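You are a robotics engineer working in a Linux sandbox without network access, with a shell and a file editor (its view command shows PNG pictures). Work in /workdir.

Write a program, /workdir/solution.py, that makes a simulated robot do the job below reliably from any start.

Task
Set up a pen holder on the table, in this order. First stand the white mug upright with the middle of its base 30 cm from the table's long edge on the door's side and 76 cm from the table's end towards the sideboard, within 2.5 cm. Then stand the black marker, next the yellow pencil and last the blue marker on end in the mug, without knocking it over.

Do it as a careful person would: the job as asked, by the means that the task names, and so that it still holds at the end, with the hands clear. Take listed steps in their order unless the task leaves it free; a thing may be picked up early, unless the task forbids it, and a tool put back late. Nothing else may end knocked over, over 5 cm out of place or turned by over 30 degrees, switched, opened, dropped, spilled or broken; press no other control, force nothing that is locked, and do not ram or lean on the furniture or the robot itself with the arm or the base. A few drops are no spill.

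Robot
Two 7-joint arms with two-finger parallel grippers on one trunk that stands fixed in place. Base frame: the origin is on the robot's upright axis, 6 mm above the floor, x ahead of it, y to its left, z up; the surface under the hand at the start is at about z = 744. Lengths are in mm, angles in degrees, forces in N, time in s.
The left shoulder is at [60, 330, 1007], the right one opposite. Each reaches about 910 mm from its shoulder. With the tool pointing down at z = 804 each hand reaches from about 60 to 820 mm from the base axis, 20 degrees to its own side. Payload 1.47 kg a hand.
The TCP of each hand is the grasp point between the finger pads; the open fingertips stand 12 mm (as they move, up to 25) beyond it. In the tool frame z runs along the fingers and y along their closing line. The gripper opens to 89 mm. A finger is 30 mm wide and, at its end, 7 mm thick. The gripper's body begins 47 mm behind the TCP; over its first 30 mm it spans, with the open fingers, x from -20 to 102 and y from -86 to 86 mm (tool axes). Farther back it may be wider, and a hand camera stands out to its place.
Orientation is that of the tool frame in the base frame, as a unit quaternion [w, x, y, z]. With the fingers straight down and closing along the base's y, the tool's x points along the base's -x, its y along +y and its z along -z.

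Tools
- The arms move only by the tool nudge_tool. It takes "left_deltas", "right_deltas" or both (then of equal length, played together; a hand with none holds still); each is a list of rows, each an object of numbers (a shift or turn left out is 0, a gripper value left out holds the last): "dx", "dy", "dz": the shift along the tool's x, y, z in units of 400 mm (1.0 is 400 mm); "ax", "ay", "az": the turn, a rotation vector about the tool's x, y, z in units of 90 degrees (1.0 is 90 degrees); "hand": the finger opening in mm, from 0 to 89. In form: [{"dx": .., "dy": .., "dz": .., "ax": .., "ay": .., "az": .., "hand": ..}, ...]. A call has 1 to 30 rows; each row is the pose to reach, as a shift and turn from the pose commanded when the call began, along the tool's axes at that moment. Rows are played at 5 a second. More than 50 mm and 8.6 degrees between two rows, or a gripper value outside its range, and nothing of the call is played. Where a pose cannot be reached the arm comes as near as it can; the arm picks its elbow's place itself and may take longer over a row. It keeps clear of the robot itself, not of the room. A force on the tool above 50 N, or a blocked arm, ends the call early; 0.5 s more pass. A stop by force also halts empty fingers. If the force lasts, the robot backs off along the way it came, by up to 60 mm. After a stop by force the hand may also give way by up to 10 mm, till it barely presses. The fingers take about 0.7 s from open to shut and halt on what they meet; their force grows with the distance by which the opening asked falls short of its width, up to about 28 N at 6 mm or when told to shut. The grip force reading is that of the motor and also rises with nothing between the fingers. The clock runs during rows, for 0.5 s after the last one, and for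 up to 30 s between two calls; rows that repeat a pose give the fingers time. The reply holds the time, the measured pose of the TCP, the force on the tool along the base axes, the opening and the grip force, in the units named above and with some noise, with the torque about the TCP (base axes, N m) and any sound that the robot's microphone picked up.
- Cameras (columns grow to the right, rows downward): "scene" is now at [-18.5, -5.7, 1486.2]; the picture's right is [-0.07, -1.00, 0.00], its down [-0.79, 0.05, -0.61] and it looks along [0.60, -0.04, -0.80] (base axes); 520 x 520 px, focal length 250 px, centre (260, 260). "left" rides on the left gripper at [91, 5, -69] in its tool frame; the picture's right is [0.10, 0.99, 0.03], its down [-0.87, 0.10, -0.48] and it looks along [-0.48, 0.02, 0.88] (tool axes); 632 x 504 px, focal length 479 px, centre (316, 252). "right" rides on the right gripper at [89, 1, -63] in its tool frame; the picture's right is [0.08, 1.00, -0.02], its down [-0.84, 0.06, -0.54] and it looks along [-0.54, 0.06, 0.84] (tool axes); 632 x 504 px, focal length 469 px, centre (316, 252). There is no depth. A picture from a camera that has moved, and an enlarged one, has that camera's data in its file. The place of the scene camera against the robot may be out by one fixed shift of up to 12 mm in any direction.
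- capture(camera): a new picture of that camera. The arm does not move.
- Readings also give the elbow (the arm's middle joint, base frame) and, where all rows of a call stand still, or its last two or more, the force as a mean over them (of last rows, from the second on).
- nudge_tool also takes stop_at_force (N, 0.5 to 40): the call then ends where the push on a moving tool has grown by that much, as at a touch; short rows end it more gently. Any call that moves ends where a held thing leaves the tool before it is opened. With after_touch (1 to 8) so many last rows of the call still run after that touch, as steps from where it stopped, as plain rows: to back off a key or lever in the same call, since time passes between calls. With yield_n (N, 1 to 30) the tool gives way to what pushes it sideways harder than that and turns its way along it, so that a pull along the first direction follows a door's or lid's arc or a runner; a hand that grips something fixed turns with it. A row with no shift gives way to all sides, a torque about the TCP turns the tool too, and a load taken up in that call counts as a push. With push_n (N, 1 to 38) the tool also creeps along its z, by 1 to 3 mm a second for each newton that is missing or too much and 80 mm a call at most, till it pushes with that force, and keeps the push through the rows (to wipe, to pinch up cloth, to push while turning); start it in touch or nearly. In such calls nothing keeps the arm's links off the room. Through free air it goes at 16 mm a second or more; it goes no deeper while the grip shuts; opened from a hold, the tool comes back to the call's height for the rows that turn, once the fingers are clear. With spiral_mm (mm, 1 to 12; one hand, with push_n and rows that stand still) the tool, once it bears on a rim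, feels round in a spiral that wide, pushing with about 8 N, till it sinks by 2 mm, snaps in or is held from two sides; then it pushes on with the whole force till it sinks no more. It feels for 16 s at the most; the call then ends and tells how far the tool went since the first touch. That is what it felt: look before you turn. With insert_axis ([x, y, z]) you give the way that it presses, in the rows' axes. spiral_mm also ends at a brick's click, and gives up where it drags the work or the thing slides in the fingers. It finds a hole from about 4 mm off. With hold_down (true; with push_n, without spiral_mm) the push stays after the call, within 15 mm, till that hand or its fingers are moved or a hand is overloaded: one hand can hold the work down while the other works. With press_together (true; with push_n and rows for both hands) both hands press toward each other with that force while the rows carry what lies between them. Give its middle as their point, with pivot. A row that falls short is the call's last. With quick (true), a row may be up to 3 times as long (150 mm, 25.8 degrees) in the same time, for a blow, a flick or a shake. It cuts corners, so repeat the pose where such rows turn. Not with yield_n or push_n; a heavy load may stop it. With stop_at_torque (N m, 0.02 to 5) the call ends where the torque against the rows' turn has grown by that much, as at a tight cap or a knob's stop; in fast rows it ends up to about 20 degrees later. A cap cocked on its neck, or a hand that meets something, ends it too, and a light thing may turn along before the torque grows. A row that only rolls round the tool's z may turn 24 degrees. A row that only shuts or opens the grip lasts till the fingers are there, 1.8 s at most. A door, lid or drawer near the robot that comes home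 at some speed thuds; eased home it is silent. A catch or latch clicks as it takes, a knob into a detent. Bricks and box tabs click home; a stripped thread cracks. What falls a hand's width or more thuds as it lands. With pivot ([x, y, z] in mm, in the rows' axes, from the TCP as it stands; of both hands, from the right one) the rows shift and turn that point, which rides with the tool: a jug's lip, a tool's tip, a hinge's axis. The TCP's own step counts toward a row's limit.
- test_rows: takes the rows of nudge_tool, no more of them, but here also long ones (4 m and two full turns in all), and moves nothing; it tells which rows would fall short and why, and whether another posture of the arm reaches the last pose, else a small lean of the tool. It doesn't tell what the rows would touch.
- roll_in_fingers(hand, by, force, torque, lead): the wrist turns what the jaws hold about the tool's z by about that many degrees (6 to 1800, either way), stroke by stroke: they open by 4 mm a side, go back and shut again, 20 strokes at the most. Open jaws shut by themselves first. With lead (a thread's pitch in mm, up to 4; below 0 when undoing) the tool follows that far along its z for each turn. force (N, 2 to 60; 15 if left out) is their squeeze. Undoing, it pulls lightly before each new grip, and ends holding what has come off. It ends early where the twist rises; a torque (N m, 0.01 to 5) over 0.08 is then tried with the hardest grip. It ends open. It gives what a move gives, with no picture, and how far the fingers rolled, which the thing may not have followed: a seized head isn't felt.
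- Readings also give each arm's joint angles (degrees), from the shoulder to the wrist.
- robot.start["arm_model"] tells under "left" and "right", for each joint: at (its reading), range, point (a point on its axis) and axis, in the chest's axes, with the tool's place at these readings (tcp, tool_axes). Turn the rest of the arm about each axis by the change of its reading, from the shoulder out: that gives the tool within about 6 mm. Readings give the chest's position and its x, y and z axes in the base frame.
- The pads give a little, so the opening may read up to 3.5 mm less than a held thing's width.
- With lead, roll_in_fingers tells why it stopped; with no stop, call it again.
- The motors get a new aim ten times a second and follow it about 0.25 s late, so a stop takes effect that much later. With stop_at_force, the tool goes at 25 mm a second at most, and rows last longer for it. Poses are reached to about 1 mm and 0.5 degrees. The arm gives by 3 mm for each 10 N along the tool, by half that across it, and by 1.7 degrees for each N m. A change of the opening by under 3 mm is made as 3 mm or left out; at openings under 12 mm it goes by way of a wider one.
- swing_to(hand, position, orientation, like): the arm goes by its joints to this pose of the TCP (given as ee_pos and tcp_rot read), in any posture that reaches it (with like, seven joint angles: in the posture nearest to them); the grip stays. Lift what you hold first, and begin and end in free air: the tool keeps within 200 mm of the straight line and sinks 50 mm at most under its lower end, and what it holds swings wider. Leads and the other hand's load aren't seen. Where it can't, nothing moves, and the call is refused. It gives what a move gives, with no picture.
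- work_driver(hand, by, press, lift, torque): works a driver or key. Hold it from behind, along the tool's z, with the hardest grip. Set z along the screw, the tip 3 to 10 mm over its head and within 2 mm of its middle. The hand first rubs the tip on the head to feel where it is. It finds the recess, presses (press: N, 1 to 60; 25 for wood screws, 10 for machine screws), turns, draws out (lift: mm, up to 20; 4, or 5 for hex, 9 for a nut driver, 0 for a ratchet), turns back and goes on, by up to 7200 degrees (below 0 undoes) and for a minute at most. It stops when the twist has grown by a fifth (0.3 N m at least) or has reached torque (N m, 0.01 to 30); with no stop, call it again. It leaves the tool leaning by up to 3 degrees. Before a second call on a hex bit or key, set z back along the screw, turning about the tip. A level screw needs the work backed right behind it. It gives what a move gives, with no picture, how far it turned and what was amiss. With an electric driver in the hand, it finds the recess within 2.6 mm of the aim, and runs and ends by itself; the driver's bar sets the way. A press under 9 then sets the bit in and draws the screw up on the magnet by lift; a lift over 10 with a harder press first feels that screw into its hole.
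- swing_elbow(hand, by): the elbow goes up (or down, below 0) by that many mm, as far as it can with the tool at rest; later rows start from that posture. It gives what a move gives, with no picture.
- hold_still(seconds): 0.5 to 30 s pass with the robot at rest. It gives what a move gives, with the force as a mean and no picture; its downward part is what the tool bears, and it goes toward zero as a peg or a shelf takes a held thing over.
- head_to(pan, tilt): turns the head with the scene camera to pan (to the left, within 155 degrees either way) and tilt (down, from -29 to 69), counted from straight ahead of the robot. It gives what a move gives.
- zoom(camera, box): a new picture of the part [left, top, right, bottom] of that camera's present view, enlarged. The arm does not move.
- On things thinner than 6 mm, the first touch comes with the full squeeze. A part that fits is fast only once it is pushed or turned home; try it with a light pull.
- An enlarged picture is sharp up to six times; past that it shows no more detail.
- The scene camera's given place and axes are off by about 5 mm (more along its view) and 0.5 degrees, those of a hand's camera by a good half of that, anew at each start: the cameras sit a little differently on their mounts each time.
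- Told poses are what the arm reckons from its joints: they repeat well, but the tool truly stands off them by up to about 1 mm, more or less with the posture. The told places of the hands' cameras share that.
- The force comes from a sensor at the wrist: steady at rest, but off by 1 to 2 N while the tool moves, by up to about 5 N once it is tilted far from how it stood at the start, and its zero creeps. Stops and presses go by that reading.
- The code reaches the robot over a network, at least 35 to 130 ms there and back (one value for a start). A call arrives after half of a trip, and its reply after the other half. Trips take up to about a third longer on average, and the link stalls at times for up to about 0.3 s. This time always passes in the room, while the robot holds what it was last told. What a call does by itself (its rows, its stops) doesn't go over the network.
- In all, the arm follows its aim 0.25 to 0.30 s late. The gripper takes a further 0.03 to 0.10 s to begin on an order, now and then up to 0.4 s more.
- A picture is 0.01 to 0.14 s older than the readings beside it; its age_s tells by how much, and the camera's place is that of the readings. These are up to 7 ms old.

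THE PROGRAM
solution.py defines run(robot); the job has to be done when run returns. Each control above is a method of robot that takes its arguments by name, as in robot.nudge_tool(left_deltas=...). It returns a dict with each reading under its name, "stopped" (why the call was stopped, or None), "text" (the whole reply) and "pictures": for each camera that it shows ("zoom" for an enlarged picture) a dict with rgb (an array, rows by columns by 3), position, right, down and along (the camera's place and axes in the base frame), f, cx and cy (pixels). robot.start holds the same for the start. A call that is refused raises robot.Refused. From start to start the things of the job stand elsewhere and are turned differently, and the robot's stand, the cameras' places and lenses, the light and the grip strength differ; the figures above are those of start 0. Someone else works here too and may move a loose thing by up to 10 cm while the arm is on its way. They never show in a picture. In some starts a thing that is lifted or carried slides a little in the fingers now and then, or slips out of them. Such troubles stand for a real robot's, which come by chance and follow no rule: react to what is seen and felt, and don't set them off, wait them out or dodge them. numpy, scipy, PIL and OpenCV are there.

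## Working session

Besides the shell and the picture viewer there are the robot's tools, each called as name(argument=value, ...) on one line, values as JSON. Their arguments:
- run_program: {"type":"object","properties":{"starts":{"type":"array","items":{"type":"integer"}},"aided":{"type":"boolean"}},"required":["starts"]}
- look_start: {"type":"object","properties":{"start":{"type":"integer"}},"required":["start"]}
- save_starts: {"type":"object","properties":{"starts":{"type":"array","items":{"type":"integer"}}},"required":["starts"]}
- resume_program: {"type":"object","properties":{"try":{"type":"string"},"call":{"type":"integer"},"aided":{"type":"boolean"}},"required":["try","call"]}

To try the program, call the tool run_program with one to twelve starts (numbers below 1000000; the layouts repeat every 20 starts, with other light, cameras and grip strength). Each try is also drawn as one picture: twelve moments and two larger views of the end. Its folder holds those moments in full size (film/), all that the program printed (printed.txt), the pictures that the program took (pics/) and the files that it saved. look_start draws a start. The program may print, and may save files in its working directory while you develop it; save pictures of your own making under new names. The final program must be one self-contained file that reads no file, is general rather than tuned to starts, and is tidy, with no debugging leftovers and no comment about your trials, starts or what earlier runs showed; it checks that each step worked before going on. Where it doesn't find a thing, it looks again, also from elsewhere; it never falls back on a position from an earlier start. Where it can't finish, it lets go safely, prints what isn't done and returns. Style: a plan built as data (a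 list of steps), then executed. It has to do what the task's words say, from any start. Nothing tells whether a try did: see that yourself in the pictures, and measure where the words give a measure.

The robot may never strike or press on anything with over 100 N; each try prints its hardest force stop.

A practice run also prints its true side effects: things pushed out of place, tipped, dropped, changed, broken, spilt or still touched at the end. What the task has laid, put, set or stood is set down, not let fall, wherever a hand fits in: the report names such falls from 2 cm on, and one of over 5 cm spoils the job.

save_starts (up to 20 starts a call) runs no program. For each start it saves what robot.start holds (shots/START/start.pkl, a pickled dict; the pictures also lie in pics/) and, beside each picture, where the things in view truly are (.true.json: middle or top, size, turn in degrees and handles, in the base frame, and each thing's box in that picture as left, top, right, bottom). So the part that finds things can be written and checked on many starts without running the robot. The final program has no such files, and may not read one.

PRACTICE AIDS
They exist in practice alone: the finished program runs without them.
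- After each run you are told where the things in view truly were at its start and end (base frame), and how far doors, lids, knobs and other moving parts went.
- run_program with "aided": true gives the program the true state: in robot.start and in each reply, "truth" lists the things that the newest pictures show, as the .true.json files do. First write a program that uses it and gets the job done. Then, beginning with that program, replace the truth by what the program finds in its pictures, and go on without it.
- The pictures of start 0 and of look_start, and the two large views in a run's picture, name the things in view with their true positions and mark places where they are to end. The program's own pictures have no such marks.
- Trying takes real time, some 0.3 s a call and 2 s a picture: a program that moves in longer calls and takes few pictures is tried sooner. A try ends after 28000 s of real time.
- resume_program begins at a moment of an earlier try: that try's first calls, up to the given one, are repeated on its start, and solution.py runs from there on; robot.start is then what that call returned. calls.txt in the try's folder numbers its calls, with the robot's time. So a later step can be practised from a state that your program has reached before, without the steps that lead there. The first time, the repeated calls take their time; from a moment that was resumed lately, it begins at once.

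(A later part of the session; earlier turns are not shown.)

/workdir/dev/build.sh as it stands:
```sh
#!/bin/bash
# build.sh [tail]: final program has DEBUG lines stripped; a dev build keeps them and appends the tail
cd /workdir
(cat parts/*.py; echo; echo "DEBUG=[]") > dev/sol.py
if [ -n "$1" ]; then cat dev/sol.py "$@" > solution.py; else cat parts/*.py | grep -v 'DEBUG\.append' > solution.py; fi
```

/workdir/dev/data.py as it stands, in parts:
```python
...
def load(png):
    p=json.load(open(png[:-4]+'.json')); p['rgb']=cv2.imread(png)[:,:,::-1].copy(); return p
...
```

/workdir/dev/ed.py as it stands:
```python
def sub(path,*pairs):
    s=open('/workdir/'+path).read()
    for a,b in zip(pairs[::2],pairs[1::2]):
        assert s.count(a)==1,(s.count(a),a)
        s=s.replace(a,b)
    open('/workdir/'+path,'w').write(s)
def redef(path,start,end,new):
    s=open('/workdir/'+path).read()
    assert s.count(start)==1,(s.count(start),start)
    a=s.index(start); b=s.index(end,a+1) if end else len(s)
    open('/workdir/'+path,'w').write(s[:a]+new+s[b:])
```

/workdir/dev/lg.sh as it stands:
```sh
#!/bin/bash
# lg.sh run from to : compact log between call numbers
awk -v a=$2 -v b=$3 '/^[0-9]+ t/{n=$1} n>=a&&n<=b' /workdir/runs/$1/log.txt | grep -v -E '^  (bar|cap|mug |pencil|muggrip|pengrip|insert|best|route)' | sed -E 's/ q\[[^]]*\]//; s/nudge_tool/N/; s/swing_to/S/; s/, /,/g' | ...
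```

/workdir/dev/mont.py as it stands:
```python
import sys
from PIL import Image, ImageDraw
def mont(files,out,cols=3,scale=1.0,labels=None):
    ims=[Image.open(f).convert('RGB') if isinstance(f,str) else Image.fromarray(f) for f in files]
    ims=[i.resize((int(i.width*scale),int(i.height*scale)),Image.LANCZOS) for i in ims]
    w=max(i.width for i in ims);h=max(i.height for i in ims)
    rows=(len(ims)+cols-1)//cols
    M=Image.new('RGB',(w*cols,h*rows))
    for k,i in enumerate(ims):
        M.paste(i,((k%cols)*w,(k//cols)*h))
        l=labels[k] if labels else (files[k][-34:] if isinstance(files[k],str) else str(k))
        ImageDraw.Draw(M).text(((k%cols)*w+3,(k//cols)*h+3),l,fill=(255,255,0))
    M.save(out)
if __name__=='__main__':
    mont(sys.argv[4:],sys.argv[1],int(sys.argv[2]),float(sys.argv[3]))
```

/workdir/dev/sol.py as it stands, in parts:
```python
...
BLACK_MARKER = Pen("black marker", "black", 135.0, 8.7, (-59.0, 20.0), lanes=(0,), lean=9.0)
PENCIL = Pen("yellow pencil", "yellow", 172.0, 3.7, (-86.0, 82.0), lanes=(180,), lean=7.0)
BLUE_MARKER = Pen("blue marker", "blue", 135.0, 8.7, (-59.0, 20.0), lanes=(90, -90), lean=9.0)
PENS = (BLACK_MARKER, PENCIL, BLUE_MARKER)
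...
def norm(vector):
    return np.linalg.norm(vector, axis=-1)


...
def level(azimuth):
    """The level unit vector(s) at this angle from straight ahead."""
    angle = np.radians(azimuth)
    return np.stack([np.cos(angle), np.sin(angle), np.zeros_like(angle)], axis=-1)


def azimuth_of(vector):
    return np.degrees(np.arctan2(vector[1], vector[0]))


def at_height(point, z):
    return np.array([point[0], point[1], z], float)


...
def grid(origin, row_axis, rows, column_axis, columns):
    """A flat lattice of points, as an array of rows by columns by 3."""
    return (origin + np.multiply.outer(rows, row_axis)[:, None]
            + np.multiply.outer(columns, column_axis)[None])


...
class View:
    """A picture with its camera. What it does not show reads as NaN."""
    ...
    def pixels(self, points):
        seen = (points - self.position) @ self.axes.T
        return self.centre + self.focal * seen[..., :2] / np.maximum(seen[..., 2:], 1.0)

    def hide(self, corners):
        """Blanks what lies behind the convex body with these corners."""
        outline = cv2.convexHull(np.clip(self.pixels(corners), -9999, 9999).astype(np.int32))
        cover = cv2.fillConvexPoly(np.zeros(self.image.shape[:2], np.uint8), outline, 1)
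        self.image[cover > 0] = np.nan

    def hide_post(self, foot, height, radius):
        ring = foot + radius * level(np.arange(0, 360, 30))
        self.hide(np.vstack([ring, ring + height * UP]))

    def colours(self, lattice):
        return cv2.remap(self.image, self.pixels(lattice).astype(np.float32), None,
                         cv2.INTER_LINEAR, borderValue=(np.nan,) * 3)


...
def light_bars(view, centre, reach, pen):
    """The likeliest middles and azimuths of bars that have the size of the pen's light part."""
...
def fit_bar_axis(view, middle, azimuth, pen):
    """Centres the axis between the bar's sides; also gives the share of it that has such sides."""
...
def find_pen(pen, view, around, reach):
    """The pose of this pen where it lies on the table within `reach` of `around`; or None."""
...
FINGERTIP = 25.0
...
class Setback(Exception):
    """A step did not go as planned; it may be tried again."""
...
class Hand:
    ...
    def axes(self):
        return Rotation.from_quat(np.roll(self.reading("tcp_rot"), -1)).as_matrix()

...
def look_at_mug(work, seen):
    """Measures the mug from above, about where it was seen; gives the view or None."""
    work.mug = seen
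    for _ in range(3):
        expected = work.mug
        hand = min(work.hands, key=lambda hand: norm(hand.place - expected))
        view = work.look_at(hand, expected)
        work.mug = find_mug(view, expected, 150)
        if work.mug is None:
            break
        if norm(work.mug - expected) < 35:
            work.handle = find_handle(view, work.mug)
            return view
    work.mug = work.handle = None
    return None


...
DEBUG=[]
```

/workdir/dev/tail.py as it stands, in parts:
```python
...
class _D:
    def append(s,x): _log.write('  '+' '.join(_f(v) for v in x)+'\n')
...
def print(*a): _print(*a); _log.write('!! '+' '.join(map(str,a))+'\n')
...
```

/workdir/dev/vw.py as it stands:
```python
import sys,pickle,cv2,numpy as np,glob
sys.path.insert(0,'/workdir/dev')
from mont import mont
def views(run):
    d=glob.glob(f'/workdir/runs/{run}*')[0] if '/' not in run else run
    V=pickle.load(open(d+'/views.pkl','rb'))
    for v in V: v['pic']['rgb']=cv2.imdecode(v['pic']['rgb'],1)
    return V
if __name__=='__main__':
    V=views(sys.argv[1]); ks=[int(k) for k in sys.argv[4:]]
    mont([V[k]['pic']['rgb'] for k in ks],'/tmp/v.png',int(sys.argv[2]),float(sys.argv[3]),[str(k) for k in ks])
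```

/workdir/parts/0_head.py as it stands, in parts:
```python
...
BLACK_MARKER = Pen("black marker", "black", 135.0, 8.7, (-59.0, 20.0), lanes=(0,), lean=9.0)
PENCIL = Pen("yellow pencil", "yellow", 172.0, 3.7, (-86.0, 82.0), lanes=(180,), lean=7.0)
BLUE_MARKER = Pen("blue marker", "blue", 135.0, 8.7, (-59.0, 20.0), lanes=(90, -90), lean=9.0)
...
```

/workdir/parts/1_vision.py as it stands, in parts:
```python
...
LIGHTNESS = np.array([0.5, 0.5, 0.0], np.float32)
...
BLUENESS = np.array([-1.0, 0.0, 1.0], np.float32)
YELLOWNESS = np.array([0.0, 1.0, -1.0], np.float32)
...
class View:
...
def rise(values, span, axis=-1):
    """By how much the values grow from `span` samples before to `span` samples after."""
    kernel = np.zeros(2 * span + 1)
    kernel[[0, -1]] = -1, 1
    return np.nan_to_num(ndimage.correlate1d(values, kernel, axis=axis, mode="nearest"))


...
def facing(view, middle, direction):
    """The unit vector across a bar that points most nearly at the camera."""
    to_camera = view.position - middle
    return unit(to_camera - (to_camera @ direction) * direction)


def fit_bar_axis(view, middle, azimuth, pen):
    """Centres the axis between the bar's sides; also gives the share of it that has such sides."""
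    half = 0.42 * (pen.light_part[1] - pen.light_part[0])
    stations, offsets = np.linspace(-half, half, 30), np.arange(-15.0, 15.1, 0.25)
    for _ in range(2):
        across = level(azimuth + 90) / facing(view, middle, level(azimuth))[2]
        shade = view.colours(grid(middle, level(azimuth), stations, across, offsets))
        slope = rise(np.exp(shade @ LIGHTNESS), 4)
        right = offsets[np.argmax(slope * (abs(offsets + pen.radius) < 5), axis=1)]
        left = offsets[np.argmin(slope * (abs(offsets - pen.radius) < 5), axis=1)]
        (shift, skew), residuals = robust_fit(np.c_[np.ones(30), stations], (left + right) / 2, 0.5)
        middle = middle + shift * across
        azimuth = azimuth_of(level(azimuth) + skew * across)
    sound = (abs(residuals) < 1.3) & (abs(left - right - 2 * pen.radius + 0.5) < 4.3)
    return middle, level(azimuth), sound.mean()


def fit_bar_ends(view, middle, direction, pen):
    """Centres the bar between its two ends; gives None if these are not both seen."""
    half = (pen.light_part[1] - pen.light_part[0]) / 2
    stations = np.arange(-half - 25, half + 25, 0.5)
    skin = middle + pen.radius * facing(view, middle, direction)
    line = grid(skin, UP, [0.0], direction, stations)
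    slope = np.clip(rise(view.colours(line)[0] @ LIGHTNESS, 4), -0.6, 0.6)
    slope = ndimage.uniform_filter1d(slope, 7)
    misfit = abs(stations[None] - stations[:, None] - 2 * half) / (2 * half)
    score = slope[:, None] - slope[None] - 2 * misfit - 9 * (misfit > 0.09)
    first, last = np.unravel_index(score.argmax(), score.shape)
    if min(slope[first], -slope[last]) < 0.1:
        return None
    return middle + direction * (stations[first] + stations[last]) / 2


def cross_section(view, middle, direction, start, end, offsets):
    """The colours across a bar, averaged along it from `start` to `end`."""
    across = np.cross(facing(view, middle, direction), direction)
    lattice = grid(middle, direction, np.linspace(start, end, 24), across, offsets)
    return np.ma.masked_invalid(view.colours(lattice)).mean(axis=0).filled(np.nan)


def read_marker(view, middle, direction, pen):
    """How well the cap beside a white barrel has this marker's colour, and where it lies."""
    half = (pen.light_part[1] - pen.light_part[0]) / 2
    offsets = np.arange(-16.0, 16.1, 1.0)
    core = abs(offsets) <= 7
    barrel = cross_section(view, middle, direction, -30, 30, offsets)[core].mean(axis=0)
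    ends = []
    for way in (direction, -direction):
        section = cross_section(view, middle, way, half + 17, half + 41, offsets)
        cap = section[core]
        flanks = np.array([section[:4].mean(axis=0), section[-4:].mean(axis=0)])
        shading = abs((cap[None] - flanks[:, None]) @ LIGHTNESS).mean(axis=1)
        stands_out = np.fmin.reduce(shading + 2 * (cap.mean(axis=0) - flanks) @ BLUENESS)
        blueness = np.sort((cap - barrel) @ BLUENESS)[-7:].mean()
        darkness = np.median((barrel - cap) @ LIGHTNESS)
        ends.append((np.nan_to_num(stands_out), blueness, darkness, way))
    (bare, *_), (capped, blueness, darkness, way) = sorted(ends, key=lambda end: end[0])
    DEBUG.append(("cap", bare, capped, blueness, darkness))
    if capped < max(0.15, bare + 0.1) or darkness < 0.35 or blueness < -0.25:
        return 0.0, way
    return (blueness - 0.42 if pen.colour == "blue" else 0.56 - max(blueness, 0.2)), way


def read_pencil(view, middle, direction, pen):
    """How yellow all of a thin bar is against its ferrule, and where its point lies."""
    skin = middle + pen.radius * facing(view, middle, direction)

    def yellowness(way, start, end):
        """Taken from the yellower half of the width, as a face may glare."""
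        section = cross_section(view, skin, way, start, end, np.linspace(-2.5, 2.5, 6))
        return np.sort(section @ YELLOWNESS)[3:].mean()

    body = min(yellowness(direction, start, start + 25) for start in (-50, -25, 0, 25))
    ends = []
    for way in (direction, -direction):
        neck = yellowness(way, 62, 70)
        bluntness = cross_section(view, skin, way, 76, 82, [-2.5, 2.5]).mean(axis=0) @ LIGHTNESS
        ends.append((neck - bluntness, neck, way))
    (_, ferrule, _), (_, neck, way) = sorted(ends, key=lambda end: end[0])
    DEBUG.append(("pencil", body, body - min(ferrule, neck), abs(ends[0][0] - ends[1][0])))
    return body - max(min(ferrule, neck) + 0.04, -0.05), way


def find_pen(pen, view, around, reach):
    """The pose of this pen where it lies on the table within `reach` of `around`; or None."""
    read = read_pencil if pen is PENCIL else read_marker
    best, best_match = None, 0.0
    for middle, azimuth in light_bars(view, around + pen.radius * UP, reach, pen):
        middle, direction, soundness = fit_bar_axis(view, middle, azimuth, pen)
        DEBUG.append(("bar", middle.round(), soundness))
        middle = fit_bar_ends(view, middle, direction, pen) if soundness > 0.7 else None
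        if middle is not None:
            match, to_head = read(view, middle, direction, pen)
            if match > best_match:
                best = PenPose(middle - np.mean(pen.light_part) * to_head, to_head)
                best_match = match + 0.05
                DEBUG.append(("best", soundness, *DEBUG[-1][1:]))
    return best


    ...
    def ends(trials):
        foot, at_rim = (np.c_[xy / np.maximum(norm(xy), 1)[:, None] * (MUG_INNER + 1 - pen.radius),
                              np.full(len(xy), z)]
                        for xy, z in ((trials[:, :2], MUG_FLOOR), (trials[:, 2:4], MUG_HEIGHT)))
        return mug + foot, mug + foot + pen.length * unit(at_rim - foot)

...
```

```bash
cd /workdir && python3 - <<'E'
import sys; sys.path.insert(0,'dev')
from ed import *
sub('parts/4_steps.py','''    if work.mug is None:
        raise Setback("the mug has not been found")''','''    if work.handle is None:
        raise Setback("the mug has not been measured")''')
E
dev/build.sh dev/tail.py; cat > dev/t8.py <<'E'
import sys,glob,re,numpy as np
sys.path.insert(0,'/workdir/dev')
import sol
from sol import *
from vw import views
from multiprocessing import Pool
cv2.setNumThreads(1)
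np.set_printoptions(precision=2,suppress=True)
def job(d):
    V=views(d); out=[]; seen=set(); n=0
    for k,v in enumerate(V):
        if v['cam']=='scene' or v['goal'] is None or v['mug'] is None: continue
        view=View(v['pic']); z=v['z']
        if view.position[2]<z+280 or any(v['loads'].values()): continue
        if v['cam']=='zoom' and view.focal>1000: continue
        h,w=view.image.shape[:2]
        ray=np.r_[(np.array([w/2,h/2])-view.centre)/view.focal,1]@view.axes
        c=view.position+ray*(z-view.position[2])/ray[2]
        tp=[t for t in v['truth'] if t['name']!='enamel mug']
        key=(v['cam'],tuple((c/60).round()),tuple(tuple((np.array(t['centre'])/20).round()) for t in v['truth']))
        if key in seen: continue
        seen.add(key)
        reach=300
        view.hide_post(v['mug'],80,43)
        finds={}
        for pen in PENS:
            sol.DEBUG.clear()
            p=find_pen(pen,view,c,reach)
            if p is not None and 300+(p.middle-v['goal'])@v['across']>10: finds[pen]=(p,[x for x in sol.DEBUG if x[0]=='best'][-1])
            if pen is BLACK_MARKER: dm=list(sol.DEBUG)
            if pen is PENCIL: dp=list(sol.DEBUG)
        lying=[t for t in tp if t['centre'][2]<z+20]
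        for pen,(p,b) in finds.items():
            if not any(norm(np.array(t['centre'])-p.middle)<16 and t['name'][:3]==pen.name.split()[1][:3] for t in lying):
                out.append(('FALSE',d[-11:],k,v['cam'],pen.colour,p.middle.round()[:2],np.array([b[1],*b[2:]],float)))
        for t in lying:
            m=np.array(t['centre']); e=m+np.outer(np.linspace(-1,1,9),level(t['yaw']))*(95 if t['name']=='pencil' else 75)
            if abs(m-c).max()>reach-30 or not np.isfinite(view.colours(e[None])).all(): continue
            n+=1
            who=[pen.colour for pen,(p,b) in finds.items() if norm(m-p.middle)<16]
            if len(who)!=1:
                D=dp if t['name']=='pencil' else dm; s=''
                for i,x in enumerate(D):
                    if x[0]=='bar' and norm(x[1]-m)<35: s+=f' bar {x[2]:.2f}'+(str(np.array(D[i+1][1:],float)) if i+1<len(D) and D[i+1][0]!='bar' else '')
                out.append(('MISS',d[-11:],k,v['cam'],t['name'][:3],m.round()[:2],who,s))
    return out,n
if __name__=='__main__':
    R=Pool(2).map(job,sorted(sum((glob.glob(f'/workdir/runs/{a}*') for a in sys.argv[1:]),[])))
    print(sum(n for _,n in R),'cases')
    for o,_ in R:
        for r in o: print(*r)
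E
time python3 dev/t8.py 010 011 012
```

```text
519 cases
MISS /010_start1 10 right mar [556. -24.] []  bar 1.00[-0.12  0.04 -0.19  0.78] bar 0.77[-0.12  0.04 -0.2   0.78]
MISS /010_start1 15 left pen [621. 145.] []  bar 0.53
MISS /010_start1 21 left pen [621. 145.] []  bar 0.57
MISS /010_start1 39 right mar [556. -24.] []  bar 1.00[ 0.01  0.05 -0.15  0.79] bar 0.77[ 0.01  0.05 -0.15  0.8 ]
MISS /010_start2 11 right mar [ 486. -173.] [] 
MISS /010_start2 19 right mar [525.  35.] []  bar 1.00[ 0.03  0.1  -0.3   0.98] bar 0.80[ 0.04  0.08 -0.3   0.98] bar 0.80[ 0.04  0.11 -0.3   0.97]
MISS /010_start2 20 right mar [ 486. -173.] [] 
MISS /010_start3 15 left mar [615. 155.] []  bar 0.70
MISS /010_start3 28 right mar [516.  40.] []  bar 0.90 bar 0.67
MISS /010_start3 37 right mar [516.  40.] [] 
MISS /010_start3 43 right mar [516.  40.] []  bar 0.97
FALSE /010_start4 17 zoom yellow [626. 458.] [0.87 0.72 0.74 0.02]
MISS /010_start4 17 zoom pen [613. 440.] []  bar 1.00[0.72 0.57 0.75] bar 1.00[0.72 0.56 0.74]
FALSE /010_start4 29 zoom yellow [627. 454.] [0.9  0.73 0.74 0.05]
MISS /010_start4 29 zoom pen [613. 440.] []  bar 1.00[0.73 0.58 0.76] bar 1.00[0.73 0.58 0.76]
MISS /010_start4 43 right mar [505. 105.] []  bar 0.47 bar 0.27 bar 0.37 bar 0.60
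MISS /010_start5 8 right mar [416. -63.] [] 
MISS /010_start5 10 right mar [416. -63.] []  bar 0.73
MISS /010_start5 15 right mar [416. -63.] []  bar 0.67
MISS /010_start6 15 right mar [ 598. -181.] []  bar 1.00[-0.18  0.02 -0.55  0.4 ] bar 0.90
MISS /010_start6 21 right mar [ 598. -181.] []  bar 1.00[-0.18 -0.01 -0.58  0.39] bar 0.87 bar 0.60
MISS /010_start6 33 right mar [ 598. -181.] []  bar 1.00[-0.19 -0.   -0.57  0.4 ] bar 0.83 bar 0.23
MISS /010_start7 8 right mar [445. -75.] []  bar 1.00 bar 0.37
MISS /010_start7 31 left mar [445. -75.] []  bar 0.40
MISS /010_start7 37 left mar [445. -75.] []  bar 0.40
FALSE 011_start13 62 right yellow [377. -23.] [1.   0.13 0.05 0.74]
FALSE 011_start14 13 zoom black [768. 166.] [1.   0.18 1.02 0.26 1.05]
MISS 011_start14 13 zoom mar [778. 145.] []  bar 1.00[0.18 1.02 0.26 1.05]
FALSE 011_start14 14 zoom black [768. 166.] [1.   0.18 1.   0.26 1.12]
MISS 011_start14 14 zoom mar [778. 145.] []  bar 1.00[0.18 1.   0.26 1.12]
MISS 011_start16 19 left mar [521. -62.] [] 
MISS 011_start17 7 right pen [386.  90.] []  bar 0.93 bar 0.93 bar 0.93
FALSE 011_start17 13 zoom black [426. 352.] [1.   0.13 1.31 0.26 1.08]
MISS 011_start17 13 zoom mar [422. 336.] [] 
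MISS 011_start17 33 right pen [386.  90.] [] 
MISS 011_start18 10 left pen [644. 281.] []  bar 0.67 bar 0.67
MISS 011_start18 10 left mar [472.  15.] []  bar 1.00[-0.06 -0.04  0.05  1.53] bar 0.87[-0.05 -0.04  0.05  1.53]
MISS 011_start18 34 left pen [644. 281.] []  bar 0.63 bar 0.70
MISS 011_start18 35 left mar [501. 180.] ['black', 'blue']  bar 1.00[0.05 1.1  0.43 0.96] bar 0.80[0.05 1.1  0.43 0.95]
MISS 011_start18 52 left mar [501. 180.] ['black', 'blue']  bar 1.00[0.03 0.63 0.44 1.12] bar 1.00[-0.01  0.59  0.42  1.11]
MISS 011_start18 54 right mar [501. 180.] ['black', 'blue']  bar 1.00[0.03 0.89 0.46 1.15] bar 0.77[0.04 0.89 0.46 1.15] bar 0.93
MISS 011_start19 10 right mar [ 483. -144.] []  bar 1.00 bar 0.43 bar 0.93
MISS 011_start19 11 right mar [ 483. -144.] []  bar 1.00[-0.16  1.8   0.72  0.29] bar 0.97 bar 0.97[-0.13  1.83  0.73  0.3 ]
MISS 011_start19 13 right mar [ 483. -144.] []  bar 1.00[0.25 1.83 0.73 0.31] bar 0.97 bar 0.90[0.24 1.82 0.73 0.3 ]
MISS 011_start19 16 zoom mar [541. 286.] []  bar 1.00 bar 0.53
MISS 011_start19 20 left pen [643. 130.] []  bar 0.50 bar 0.53 bar 0.73
MISS 011_start19 20 left mar [ 483. -144.] []  bar 1.00[0.08 1.91 0.7  0.34] bar 0.87 bar 0.53
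MISS 011_start19 31 left pen [643. 130.] []  bar 0.83 bar 0.57
MISS 011_start19 49 left mar [ 483. -144.] []  bar 0.97[0.1  1.9  0.7  0.34] bar 0.87 bar 0.87[0.1  1.9  0.7  0.33]
MISS 011_start19 56 right mar [ 483. -144.] []  bar 1.00[0.   1.8  0.7  0.28] bar 0.97 bar 0.53
MISS /011_start8 11 right mar [514.  40.] []  bar 1.00[0.23 1.08 0.6  0.3 ] bar 0.97 bar 1.00
MISS 012_start11 54 right mar [ 487. -131.] []  bar 0.77
MISS 012_start16 20 left mar [521. -62.] [] 
MISS 012_start16 29 left mar [521. -62.] [] 
MISS 012_start16 50 left mar [521. -62.] [] 
MISS 012_start17 11 right pen [386.  90.] []  bar 1.00 bar 0.93 bar 0.87
FALSE 012_start17 16 zoom black [426. 352.] [1.   0.13 1.28 0.26 1.08]
MISS 012_start17 16 zoom mar [422. 336.] [] 
FALSE 012_start17 25 zoom black [426. 352.] [1.   0.14 1.29 0.26 1.07]
MISS 012_start17 25 zoom mar [422. 336.] [] 
MISS 012_start18 20 left pen [644. 281.] []  bar 0.73[-0.05 -0.03  0.48]
MISS 012_start18 20 left mar [472.  15.] []  bar 1.00[-0.04 -0.03  0.08  1.5 ] bar 0.73
MISS 012_start18 48 left mar [472.  15.] []  bar 1.00[-0.04 -0.04  0.09  1.48] bar 0.80[-0.04 -0.04 -0.47  0.91]
MISS 012_start19 16 zoom mar [541. 286.] []  bar 1.00 bar 0.40
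MISS 012_start19 25 zoom mar [541. 286.] []  bar 1.00 bar 0.47
MISS 012_start19 29 left pen [643. 130.] []  bar 0.63 bar 0.70 bar 0.63
MISS 012_start19 29 left mar [ 483. -144.] []  bar 0.97[0.07 1.89 0.69 0.33] bar 0.90 bar 0.83[0.07 1.88 0.7  0.33]
MISS 012_start19 34 zoom mar [541. 286.] []  bar 1.00 bar 0.50
MISS 012_start19 49 left pen [643. 130.] []  bar 0.80 bar 0.70
MISS 012_start19 49 left mar [ 483. -144.] []  bar 0.93[0.09 1.88 0.69 0.32] bar 0.90 bar 0.80[0.09 1.89 0.69 0.33]
MISS 012_start19 63 left mar [ 483. -144.] []  bar 0.97[0.11 1.87 0.68 0.32] bar 0.87 bar 0.57
MISS /012_start6 48 right mar [ 598. -181.] []  bar 1.00[-0.17  0.01 -0.46  0.38] bar 0.93 bar 0.40
FALSE /012_start9 50 zoom yellow [ 509. -174.] [1.   0.42 0.42 0.67]
MISS /012_start9 50 zoom pen [ 492. -170.] []  bar 1.00[0.42 0.42 0.67] bar 0.90[0.42 0.42 0.68]
FALSE /012_start9 52 zoom yellow [ 510. -174.] [1.   0.35 0.36 0.53]
MISS /012_start9 52 zoom pen [ 492. -170.] []  bar 1.00[0.35 0.36 0.53] bar 0.90[0.35 0.36 0.33]
FALSE /012_start9 60 zoom yellow [ 530. -170.] [1.   0.56 0.51 0.82]
MISS /012_start9 60 zoom pen [ 512. -166.] []  bar 1.00[0.56 0.51 0.82] bar 0.93[0.56 0.51 0.82]
MISS /012_start9 60 zoom mar [ 461. -183.] []  bar 1.00
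FALSE /012_start9 62 zoom yellow [ 530. -171.] [0.93 0.47 0.42 0.7 ]
MISS /012_start9 62 zoom pen [ 512. -166.] []  bar 0.93[0.47 0.42 0.7 ] bar 0.93[0.47 0.42 0.7 ]
real	2m0.789s
user	3m46.388s
sys	0m4.486s
```

```bash
cd /workdir && cat > dev/crop.py <<'E'
import sys
sys.path.insert(0,'/workdir/dev')
from sol import *
from vw import views
from mont import mont
def crops(C,cols=6,half=100):
    ims=[]
    for r,k,x,y in C:
        v=views('/workdir/runs/'+r)[k]; view=View(v['pic']); s=np.arange(-half,half,1.0)
        px=view.pixels(grid(np.array([x,y,v['z']+6]),-level(0),s,-level(90),s)).astype(np.float32)
        ims.append(cv2.remap(v['pic']['rgb'],px,None,1))
    mont(ims,'/tmp/v.png',cols,1,[c[0][9:]+':'+str(c[1]) for c in C])
E
python3 - <<'E'
import sys; sys.path.insert(0,'/workdir/dev')
from crop import crops
crops([('010_start1',10,556,-24),('010_start1',15,621,145),('010_start2',11,486,-173),('010_start2',19,525,35),('010_start3',15,615,155),('010_start3',43,516,40),('010_start4',43,505,105),('010_start5',10,416,-63),('010_start6',15,598,-181),('010_start7',8,445,-75),('011_start16',19,521,-62),('011_start17',7,386,90),('011_start18',10,644,281),('011_start18',10,472,15),('011_start18',35,501,180),('011_start19',11,483,-144),('011_start19',16,541,286),('011_start19',20,643,130)])
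E
```

```text
(no output)
```

View /tmp/v.png

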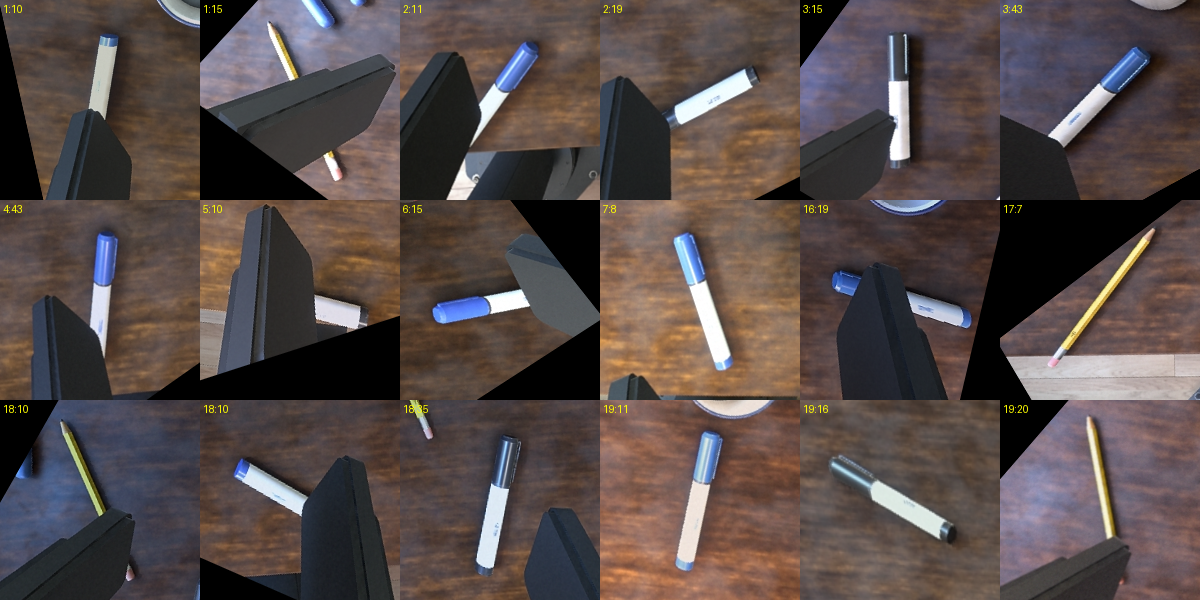

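```bash
cd /workdir && cat > dev/t9.py <<'E'
# collect unoccluded crops of lying pens
import sys,glob,pickle,numpy as np
sys.path.insert(0,'/workdir/dev')
from sol import *
from vw import views
def mk(v):
    view=View(v['pic'])
    if v['cam'] in('left','right'):
        r=v['read']; h=v['cam']; ax=Rotation.from_quat(np.roll(r[h+'_tcp_rot'],-1)).as_matrix()
        profile = [(-1, FINGERTIP + 2), (9, FINGERTIP + 2), (34, -12), (44, -45), (-1, -45)]
        for side in (1,-1):
            view.hide(np.array(r[h+'_ee_pos'])+np.array([(x, side * (r[h+'_gripper_width'] / 2 + y), z) for y, z in profile for x in (-18, 18)])@ax.T)
    if v['mug'] is not None: view.hide_post(v['mug'],80,43)
    return view
if __name__=='__main__':
    out=[]
    for d in sorted(sum((glob.glob(f'/workdir/runs/{a}*') for a in sys.argv[1:]),[])):
        V=views(d); seen=set()
        for k,v in enumerate(V):
            if v['cam']=='scene' or any(v['loads'].values()): continue
            z=V[-1]['z']; view=mk(v)
            if view.position[2]<z+280 or (v['cam']=='zoom' and view.focal>1000): continue
            for t in v['truth']:
                m=np.array(t['centre'])
                if t['name']=='enamel mug' or m[2]>z+14: continue
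                e=m+np.outer(np.linspace(-1,1,19),level(t['yaw']))*(95 if t['name']=='pencil' else 75)
                if not np.isfinite(view.colours(np.array([e+s*level(t['yaw']+90) for s in(-14,14)]))).all(): continue
                key=(v['cam'],tuple((view.position/40).round()),tuple((view.axes[2]*8).round()),tuple((m/20).round()))
                if key in seen: continue
                seen.add(key); out.append((d.split('/')[-1],k,t,z,v))
    pickle.dump(out,open('/tmp/pens.pkl','wb')); print(len(out))
E
python3 dev/t9.py 010 011 012
cat > dev/t10.py <<'E'
import sys,pickle,numpy as np
sys.path.insert(0,'/workdir/dev')
import sol
from sol import *
from t9 import mk
np.set_printoptions(precision=2,suppress=True)
P=pickle.load(open('/tmp/pens.pkl','rb')); pts=[]; errs={}
for d,k,t,z,v in P:
    view=mk(v); m=np.array(t['centre']); who=[]
    for pen in ((PENCIL,) if t['name']=='pencil' else (BLACK_MARKER,BLUE_MARKER)):
        sol.DEBUG.clear(); p=find_pen(pen,view,at_height(m,z),25)
        if p is not None and norm(p.middle-m)<30:
            who.append(pen.colour); errs.setdefault((t['name'],v['cam']=='zoom'),[]).append(((p.middle-m)@level(t['yaw']),p.to_head@level(t['yaw'])))
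    caps=[x for x in sol.DEBUG if x[0]=='cap']
    if caps: pts.append(caps[0][3:5])
    if len(who)!=1: print(d,k,v['cam'],t['name'],m[:2].round(),who,[np.round(x[2] if x[0]=='bar' else x[1:],2) for x in sol.DEBUG[:2]])
for k,e in errs.items():
    e=np.array(e); print(k,len(e),np.percentile(e[:,0],[0,5,50,95,100]),'flipped',min((e[:,1]>0).sum(),(e[:,1]<0).sum()))
im=np.full((500,500,3),255,np.uint8)
for g in np.arange(-0.5,2,0.5):
    c=int((g+0.5)*200); cv2.line(im,(c,0),(c,499),(200,)*3); cv2.line(im,(0,c),(499,c),(200,)*3); cv2.putText(im,str(g),(c,12),0,.4,0); cv2.putText(im,str(g),(0,c),0,.4,0)
for b,dk in pts: cv2.circle(im,(int((b+.5)*200),int((dk+.5)*200)),2,(0,0,0),-1)
cv2.imwrite('/tmp/v.png',im)
E
python3 dev/t10.py
```

```text
315
010_start7 2 right marker pen [445. -75.] [] [np.float64(1.0), np.float64(0.93)]
010_start7 8 right marker pen [445. -75.] [] [np.float64(1.0), np.float64(0.4)]
010_start7 12 right marker pen [445. -75.] [] [np.float64(1.0), np.float64(0.83)]
011_start10 5 zoom pencil [505. 343.] [] [np.float64(0.63), np.float64(0.7)]
011_start18 16 right marker pen [501. 180.] ['black', 'blue'] [np.float64(1.0), array([0.06, 0.88, 0.45, 1.15])]
011_start18 52 left marker pen [501. 180.] ['black', 'blue'] [np.float64(1.0), array([0.03, 0.63, 0.44, 1.12])]
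011_start18 54 right marker pen [501. 180.] ['black', 'blue'] [np.float64(1.0), array([0.04, 0.89, 0.46, 1.15])]
011_start19 5 zoom marker pen [541. 286.] [] [np.float64(1.0), np.float64(0.8)]
011_start19 10 right marker pen [ 483. -144.] [] [np.float64(1.0), np.float64(0.43)]
011_start19 11 right marker pen [ 483. -144.] [] [np.float64(1.0), array([-0.16,  1.8 ,  0.72,  0.29])]
011_start19 13 right marker pen [ 483. -144.] [] [np.float64(1.0), array([0.25, 1.83, 0.73, 0.31])]
011_start8 11 right marker pen [514.  40.] [] [np.float64(1.0), array([0.23, 1.08, 0.6 , 0.3 ])]
012_start11 4 right marker pen [ 487. -131.] [] [np.float64(1.0), array([-0.05,  1.74,  0.65,  0.34])]
012_start17 2 left pencil [386.  90.] [] [np.float64(1.0), np.float64(1.0)]
012_start17 6 left pencil [386.  90.] [] [np.float64(1.0), np.float64(0.97)]
012_start18 0 left marker pen [501. 180.] ['black', 'blue'] [np.float64(1.0), array([0.06, 0.85, 0.45, 1.11])]
012_start18 27 right marker pen [501. 180.] ['black', 'blue'] [np.float64(1.0), array([0.05, 0.87, 0.44, 1.08])]
012_start19 6 right marker pen [ 483. -144.] [] [np.float64(1.0), array([-0.14,  1.79,  0.75,  0.34])]
012_start19 9 zoom marker pen [541. 286.] [] [np.float64(1.0), np.float64(0.93)]
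('marker pen', False) 171 [-10.73  -7.75  -2.48   2.23   5.72] flipped 0
('pencil', False) 56 [-5.22 -2.75  2.37  5.47  6.75] flipped 0
('marker pen', True) 51 [-12.02 -11.    -0.74  10.98  14.95] flipped 0
('pencil', True) 28 [-12.39 -12.11  -3.66   9.03  10.25] flipped 0
```

View /tmp/v.png

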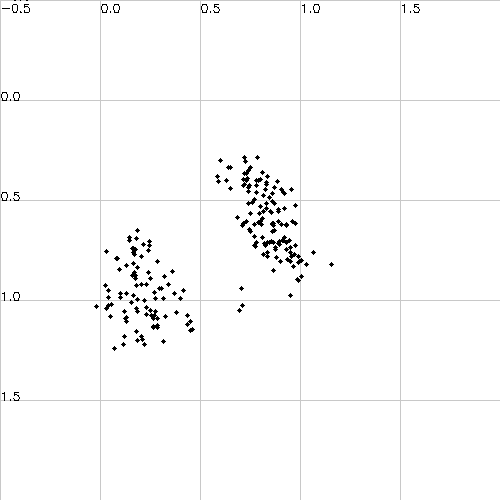

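```bash
cd /workdir && python3 - <<'E'
import sys; sys.path.insert(0,'dev')
from ed import *
redef('parts/1_vision.py','def fit_bar_ends','def cross_section','''def fit_bar_ends(view, middle, direction, pen):
    """Centres the bar between its ends; gives None if these are not seen.

    One end is enough for the pencil, whose pale eraser is lost against a light background.
    """
    half = (pen.light_part[1] - pen.light_part[0]) / 2
    stations = np.arange(-half - 25, half + 25, 0.5)
    front = facing(view, middle, direction)
    lines = grid(middle + 0.9 * pen.radius * front, np.cross(front, direction),
                 pen.radius * np.linspace(-0.5, 0.5, 5), direction, stations)
    shade = view.colours(lines).mean(axis=0) @ (LIGHTNESS if pen is PENCIL else LIGHTNESS - 0.5 * BLUENESS)
    slope = ndimage.uniform_filter1d(np.clip(rise(shade, 4), -0.6, 0.6), 7)
    misfit = abs(stations[None] - stations[:, None] - 2 * half) / (2 * half)
    score = slope[:, None] - slope[None] - 2 * misfit - 9 * (misfit > 0.1)
    first, last = np.unravel_index(score.argmax(), score.shape)
    weaker, stronger = sorted([slope[first], -slope[last]])
    DEBUG.append(("ends", weaker, stronger, stations[last] - stations[first]))
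    if weaker < 0.1 and not (pen is PENCIL and stronger > 0.2):
        return None
    return middle + direction * (stations[first] + stations[last]) / 2


''')
sub('parts/1_vision.py','''    if capped < max(0.15, bare + 0.1) or darkness < 0.35 or blueness < -0.25:
        return 0.0, way
    return (blueness - 0.42 if pen.colour == "blue" else 0.56 - max(blueness, 0.2)), way
''','''    if capped < max(0.15, bare + 0.1) or darkness + blueness < 0.55 or blueness < -0.25:
        return 0.0, way
    blue_not_black = blueness - 0.3 * darkness - 0.25
    return (blue_not_black if pen.colour == "blue" else min(-blue_not_black, 0.25)), way
''')
s=open('dev/t10.py').read().replace("sol.DEBUG[:2]","sol.DEBUG[:3]").replace("    caps=[x","    ends+=[(t['name']=='pencil',*x[1:]) for x in sol.DEBUG if x[0]=='ends'][:1]\n    caps=[x").replace("pts=[];","pts=[]; ends=[];")
s+="ends=np.array(ends)\nfor p in (0,1): print(np.percentile(ends[ends[:,0]==p,1:],[0,2,10,50,90,98,100],axis=0).T)\n"
open('dev/t10.py','w').write(s)
E
sed -i 's/(bar|cap|/(bar|ends|cap|/' dev/lg.sh; dev/build.sh dev/tail.py; python3 dev/t10.py
```

```text
011_start10 5 zoom pencil [505. 343.] [] [np.float64(0.63), np.float64(0.7), np.float64(0.63)]
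('marker pen', False) 175 [-6.48 -4.84 -0.85  2.72  5.47] flipped 0
('pencil', False) 58 [-4.99 -2.82  2.37  5.23  6.5 ] flipped 0
('marker pen', True) 53 [-11.77 -11.5   -0.6   11.02  15.11] flipped 0
('pencil', True) 28 [-16.76 -12.57  -5.39   9.27  10.5 ] flipped 1
[[-0.01  0.02  0.45  0.59  0.6   0.6   0.6 ]
 [ 0.17  0.42  0.52  0.6   0.6   0.6   0.6 ]
 [75.5  76.77 78.   79.   79.   79.5  80.5 ]]
[[  0.02   0.04   0.32   0.52   0.59   0.6    0.6 ]
 [  0.06   0.44   0.57   0.6    0.6    0.6    0.6 ]
 [163.5  167.72 169.5  172.   174.   175.64 176.  ]]
```

```bash
cd /workdir && sed -i 's/(-86.0, 82.0)/(-86.0, 86.0)/' parts/0_head.py && dev/build.sh dev/tail.py && python3 - <<'E'
s=open('dev/t8.py').read()
s=s.replace("view=View(v['pic']); z=v['z']","view=mk(v); z=v['z']").replace("from vw import views","from vw import views\nfrom t9 import mk").replace("<16","<26")
s=s.replace("s+=f' bar {x[2]:.2f}'+(str(np.array(D[i+1][1:],float)) if i+1<len(D) and D[i+1][0]!='bar' else '')","s+=f' bar {x[2]:.2f}'+(str(np.array(D[i+2][1:],float)) if i+2<len(D) and D[i+2][0] in('cap','pencil') else '')")
open('dev/t8.py','w').write(s)
E
python3 dev/t8.py 010 011 012
```

```text
441 cases
FALSE /010_start1 12 zoom yellow [ 636. -556.] [0.73 0.02 0.14 0.63]
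FALSE /010_start1 24 zoom yellow [ 636. -556.] [0.73 0.04 0.16 0.63]
MISS /010_start2 7 right mar [ 486. -173.] []  bar 1.00 bar 0.77
FALSE /010_start3 12 zoom yellow [ 611. -426.] [0.73 0.02 0.06 0.09]
FALSE /010_start3 33 zoom yellow [ 611. -426.] [0.73 0.02 0.06 0.1 ]
FALSE /010_start3 45 zoom yellow [ 611. -426.] [0.73 0.02 0.06 0.09]
FALSE /010_start4 40 zoom yellow [ 739. -272.] [ 0.73 -0.01  0.11  0.14]
FALSE /010_start7 28 zoom yellow [ 646. -423.] [ 0.73 -0.03  0.14  0.56]
FALSE 011_start12 48 zoom yellow [ 677. -410.] [0.73 0.01 0.18 0.31]
FALSE 011_start16 15 zoom yellow [ 593. -483.] [0.73 0.04 0.11 0.16]
MISS 011_start17 44 right mar [ 598. -110.] []  bar 0.70 bar 0.53 bar 0.50
FALSE 011_start18 12 zoom yellow [ 693. -343.] [0.73 0.02 0.19 0.09]
FALSE 011_start18 49 zoom yellow [ 693. -343.] [0.77 0.02 0.19 0.09]
FALSE 012_start11 24 zoom yellow [566. 179.] [0.73 0.08 0.07 0.13]
MISS 012_start11 28 left mar [ 487. -131.] []  bar 0.67
FALSE 012_start16 101 zoom yellow [ 593. -482.] [0.73 0.03 0.11 0.19]
FALSE 012_start18 17 zoom yellow [ 693. -343.] [0.73 0.01 0.19 0.08]
FALSE 012_start18 40 zoom yellow [ 693. -343.] [0.73 0.02 0.19 0.12]
FALSE 012_start18 54 zoom yellow [ 693. -343.] [0.73 0.02 0.19 0.13]
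FALSE 012_start18 68 zoom yellow [ 693. -343.] [0.73 0.02 0.19 0.12]
FALSE 012_start19 17 zoom yellow [ 591. -491.] [0.8  0.   0.19 0.44]
MISS 012_start19 20 left mar [ 483. -144.] []  bar 0.63 bar 0.63
FALSE 012_start19 26 zoom yellow [ 591. -494.] [0.8  0.01 0.17 0.63]
FALSE 012_start19 55 zoom yellow [ 591. -494.] [0.8  0.01 0.15 0.67]
FALSE 012_start19 69 zoom yellow [ 590. -494.] [0.77 0.01 0.17 0.69]
FALSE 012_start19 83 zoom yellow [ 591. -491.] [ 0.8  -0.01  0.18  0.44]
MISS /012_start9 50 zoom pen [ 492. -170.] ['yellow', 'blue']  bar 1.00[0.42 0.42 0.62] bar 0.87[0.42 0.42 0.62]
MISS /012_start9 52 zoom pen [ 492. -170.] ['yellow', 'blue']  bar 1.00[0.35 0.35 0.48] bar 0.87[0.35 0.36 0.49]
MISS /012_start9 60 zoom mar [ 461. -183.] []  bar 1.00
```

```bash
cd /workdir && sed -i 's/if soundness > 0.7 else/if soundness > 0.82 else/; s/+ 0.04, -0.05), way/+ 0.04, 0.02), way/' parts/1_vision.py && dev/build.sh dev/tail.py && python3 dev/t8.py 010 011 012; python3 dev/t10.py | head -8; python3 - <<'E'
import sys; sys.path.insert(0,'/workdir/dev')
from crop import crops
crops([('010_start2',7,486,-173),('011_start17',44,598,-110),('012_start11',28,487,-131),('012_start19',20,483,-144),('012_start9',50,492,-170),('012_start9',60,492,-170)])
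E
```

```text
441 cases
MISS /010_start2 7 right mar [ 486. -173.] []  bar 1.00 bar 0.77
MISS /010_start2 26 right pen [793. 251.] []  bar 0.57 bar 0.77
MISS 011_start17 33 right mar [ 598. -110.] []  bar 0.80 bar 0.47 bar 0.53 bar 0.67
MISS 011_start17 44 right mar [ 598. -110.] []  bar 0.70 bar 0.53 bar 0.50
MISS 012_start11 28 left mar [ 487. -131.] []  bar 0.67
MISS 012_start17 48 right mar [ 598. -110.] []  bar 0.73 bar 0.33 bar 0.47
MISS 012_start19 20 left mar [ 483. -144.] []  bar 0.63 bar 0.63
MISS /012_start9 50 zoom pen [ 492. -170.] ['yellow', 'blue']  bar 1.00[0.42 0.42 0.62] bar 0.87[0.42 0.42 0.62]
MISS /012_start9 52 zoom pen [ 492. -170.] ['yellow', 'blue']  bar 1.00[0.35 0.35 0.48] bar 0.87[0.35 0.36 0.49]
MISS /012_start9 60 zoom mar [ 461. -183.] []  bar 1.00
010_start2 26 right pencil [793. 251.] [] [np.float64(0.7), np.float64(0.37), np.float64(0.7)]
010_start5 22 right pencil [598. 256.] [] [np.float64(0.7), np.float64(0.77), np.float64(0.67)]
011_start10 5 zoom pencil [505. 343.] [] [np.float64(0.67), np.float64(0.63), np.float64(0.33)]
('marker pen', False) 175 [-6.48 -4.84 -0.85  2.72  5.47] flipped 0
('pencil', False) 56 [-6.99 -4.96  0.37  3.23  4.5 ] flipped 0
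('marker pen', True) 53 [-11.77 -11.5   -0.6   11.02  15.11] flipped 0
('pencil', True) 28 [-14.7  -14.48  -2.64   2.3    5.35] flipped 0
[[-0.01  0.02  0.45  0.59  0.6   0.6   0.6 ]
```

View /tmp/v.png

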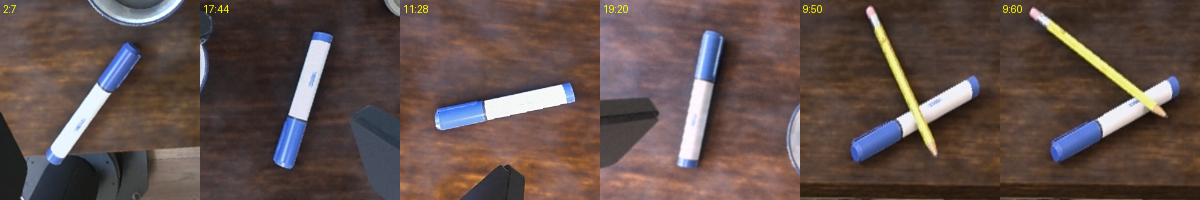

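```bash
cd /workdir && cat > /tmp/a.py <<'E'
import sys,pickle,numpy as np
sys.path.insert(0,'/workdir/dev')
import sol
from sol import *
from t9 import mk
from mont import mont
np.set_printoptions(precision=1,suppress=True,linewidth=220)
P=pickle.load(open('/tmp/pens.pkl','rb')); ims=[]
for d,k,t,z,v in P:
    if (d,k) not in (('010_start2',26),('010_start5',22),('011_start10',5)) or t['name']!='pencil': continue
    view=mk(v); m=np.array(t['centre']); pen=PENCIL
    middle,az=light_bars(view,at_height(m,z+3.7),25,pen)[0]
    middle,direction,s=fit_bar_axis(view,middle,az,pen); azimuth=azimuth_of(direction)
    half=0.42*172; stations, offsets = np.linspace(-half, half, 30), np.arange(-15.0, 15.1, 0.25)
    across = level(azimuth + 90) / facing(view, middle, level(azimuth))[2]
    shade = view.colours(grid(middle, level(azimuth), stations, across, offsets))
    slope = rise(np.exp(shade @ LIGHTNESS), 4)
    print(offsets[np.argmax(slope * (abs(offsets + pen.radius) < 5), axis=1)]); print(offsets[np.argmin(slope * (abs(offsets - pen.radius) < 5), axis=1)])
    ims.append(np.nan_to_num(np.exp(view.colours(grid(middle,across,offsets,direction,np.arange(-100,100,.25))))-12).clip(0,255).astype(np.uint8))
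mont(ims,'/tmp/v.png',1,1,['']*3)
E
python3 /tmp/a.py
```

```text
[-1.8 -1.5 -1.5 -1.5 -1.2 -1.2 -1.2 -1.2 -1.2 -1.2 -1.2 -1.2 -1.2 -1.2 -1.5 -1.5 -1.5 -1.8 -1.8 -1.8 -1.2 -1.2 -1.5 -1.5 -5.  -1.2 -1.2 -1.5 -5.8 -6. ]
[1.2 1.5 1.5 1.5 1.5 1.8 1.2 1.  1.  1.5 1.8 1.2 1.5 1.8 1.5 1.5 1.5 1.5 1.2 1.2 1.  1.8 1.5 1.5 1.2 1.  1.8 1.5 1.2 1. ]
[-4.8 -1.5 -1.8 -1.2 -1.8 -1.2 -1.8 -1.5 -1.  -1.8 -1.2 -1.  -1.5 -1.2 -1.8 -1.5 -1.2 -1.8 -1.5 -1.2 -1.2 -1.8 -1.5 -1.2 -1.  -1.8 -1.5 -1.5 -1.2 -1. ]
[1.5 1.8 1.5 1.8 1.5 1.8 1.2 1.8 1.2 1.5 1.8 1.2 1.8 1.  1.2 1.5 1.  1.2 1.5 1.8 1.2 1.2 1.5 1.  1.2 1.5 1.5 1.8 1.8 1.2]
[-4.  -3.5 -3.5 -3.8 -4.  -3.5 -3.8 -3.5 -3.8 -3.8 -3.5 -4.  -3.8 -3.8 -3.5 -3.8 -3.5 -3.8 -3.8 -3.8 -3.8 -3.8 -3.8 -3.8 -3.8 -3.5 -3.8 -3.5 -3.5 -3.5]
[0.  3.5 3.8 0.2 0.5 4.  0.2 0.2 3.8 3.8 3.8 3.5 3.8 0.  0.5 3.5 3.8 3.5 4.  0.2 0.5 3.5 0.2 3.8 3.5 3.8 3.8 3.8 1.5 1.2]
```

View /tmp/v.png

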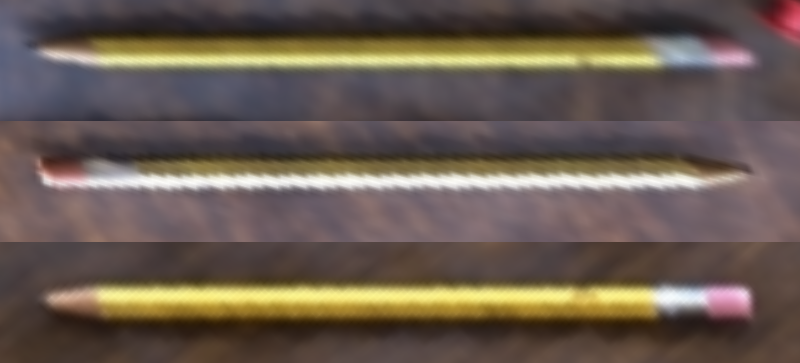

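```bash
cd /workdir && python3 - <<'E'
import sys; sys.path.insert(0,'dev')
from ed import *
sub('parts/1_vision.py','''        shade = view.colours(grid(middle, level(azimuth), stations, across, offsets))
        slope = rise(np.exp(shade @ LIGHTNESS), 4)
''','''        colours = view.colours(grid(middle, level(azimuth), stations, across, offsets))
        slope = rise(colours @ (LIGHTNESS + YELLOWNESS) if pen is PENCIL else np.exp(colours @ LIGHTNESS), 4)
''','''    return middle, level(azimuth), sound.mean()''','''    DEBUG.append(("width", np.median(left - right), sound.mean()))
    return middle, level(azimuth), sound.mean()''')
s=open('dev/t10.py').read().replace("if x[0]=='ends'][:1]","if x[0]=='width'][:1]")
open('dev/t10.py','w').write(s)
E
sed -i 's/(bar|ends|/(bar|width|ends|/' dev/lg.sh; dev/build.sh dev/tail.py; python3 dev/t10.py
```

```text
('marker pen', False) 175 [-6.48 -4.84 -0.85  2.72  5.47] flipped 0
('pencil', False) 58 [-7.   -4.86  0.13  3.2   4.5 ] flipped 0
('marker pen', True) 53 [-11.77 -11.5   -0.6   11.02  15.11] flipped 0
('pencil', True) 29 [-14.7  -14.46  -2.06   4.17   7.75] flipped 0
[[10.75 16.75 17.   17.25 17.75 18.25 27.  ]
 [ 0.    0.81  1.    1.    1.    1.    1.  ]]
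[[ 4.    7.43  8.25  9.    9.75 10.   10.12]
 [ 0.47  0.87  0.97  1.    1.    1.    1.  ]]
```

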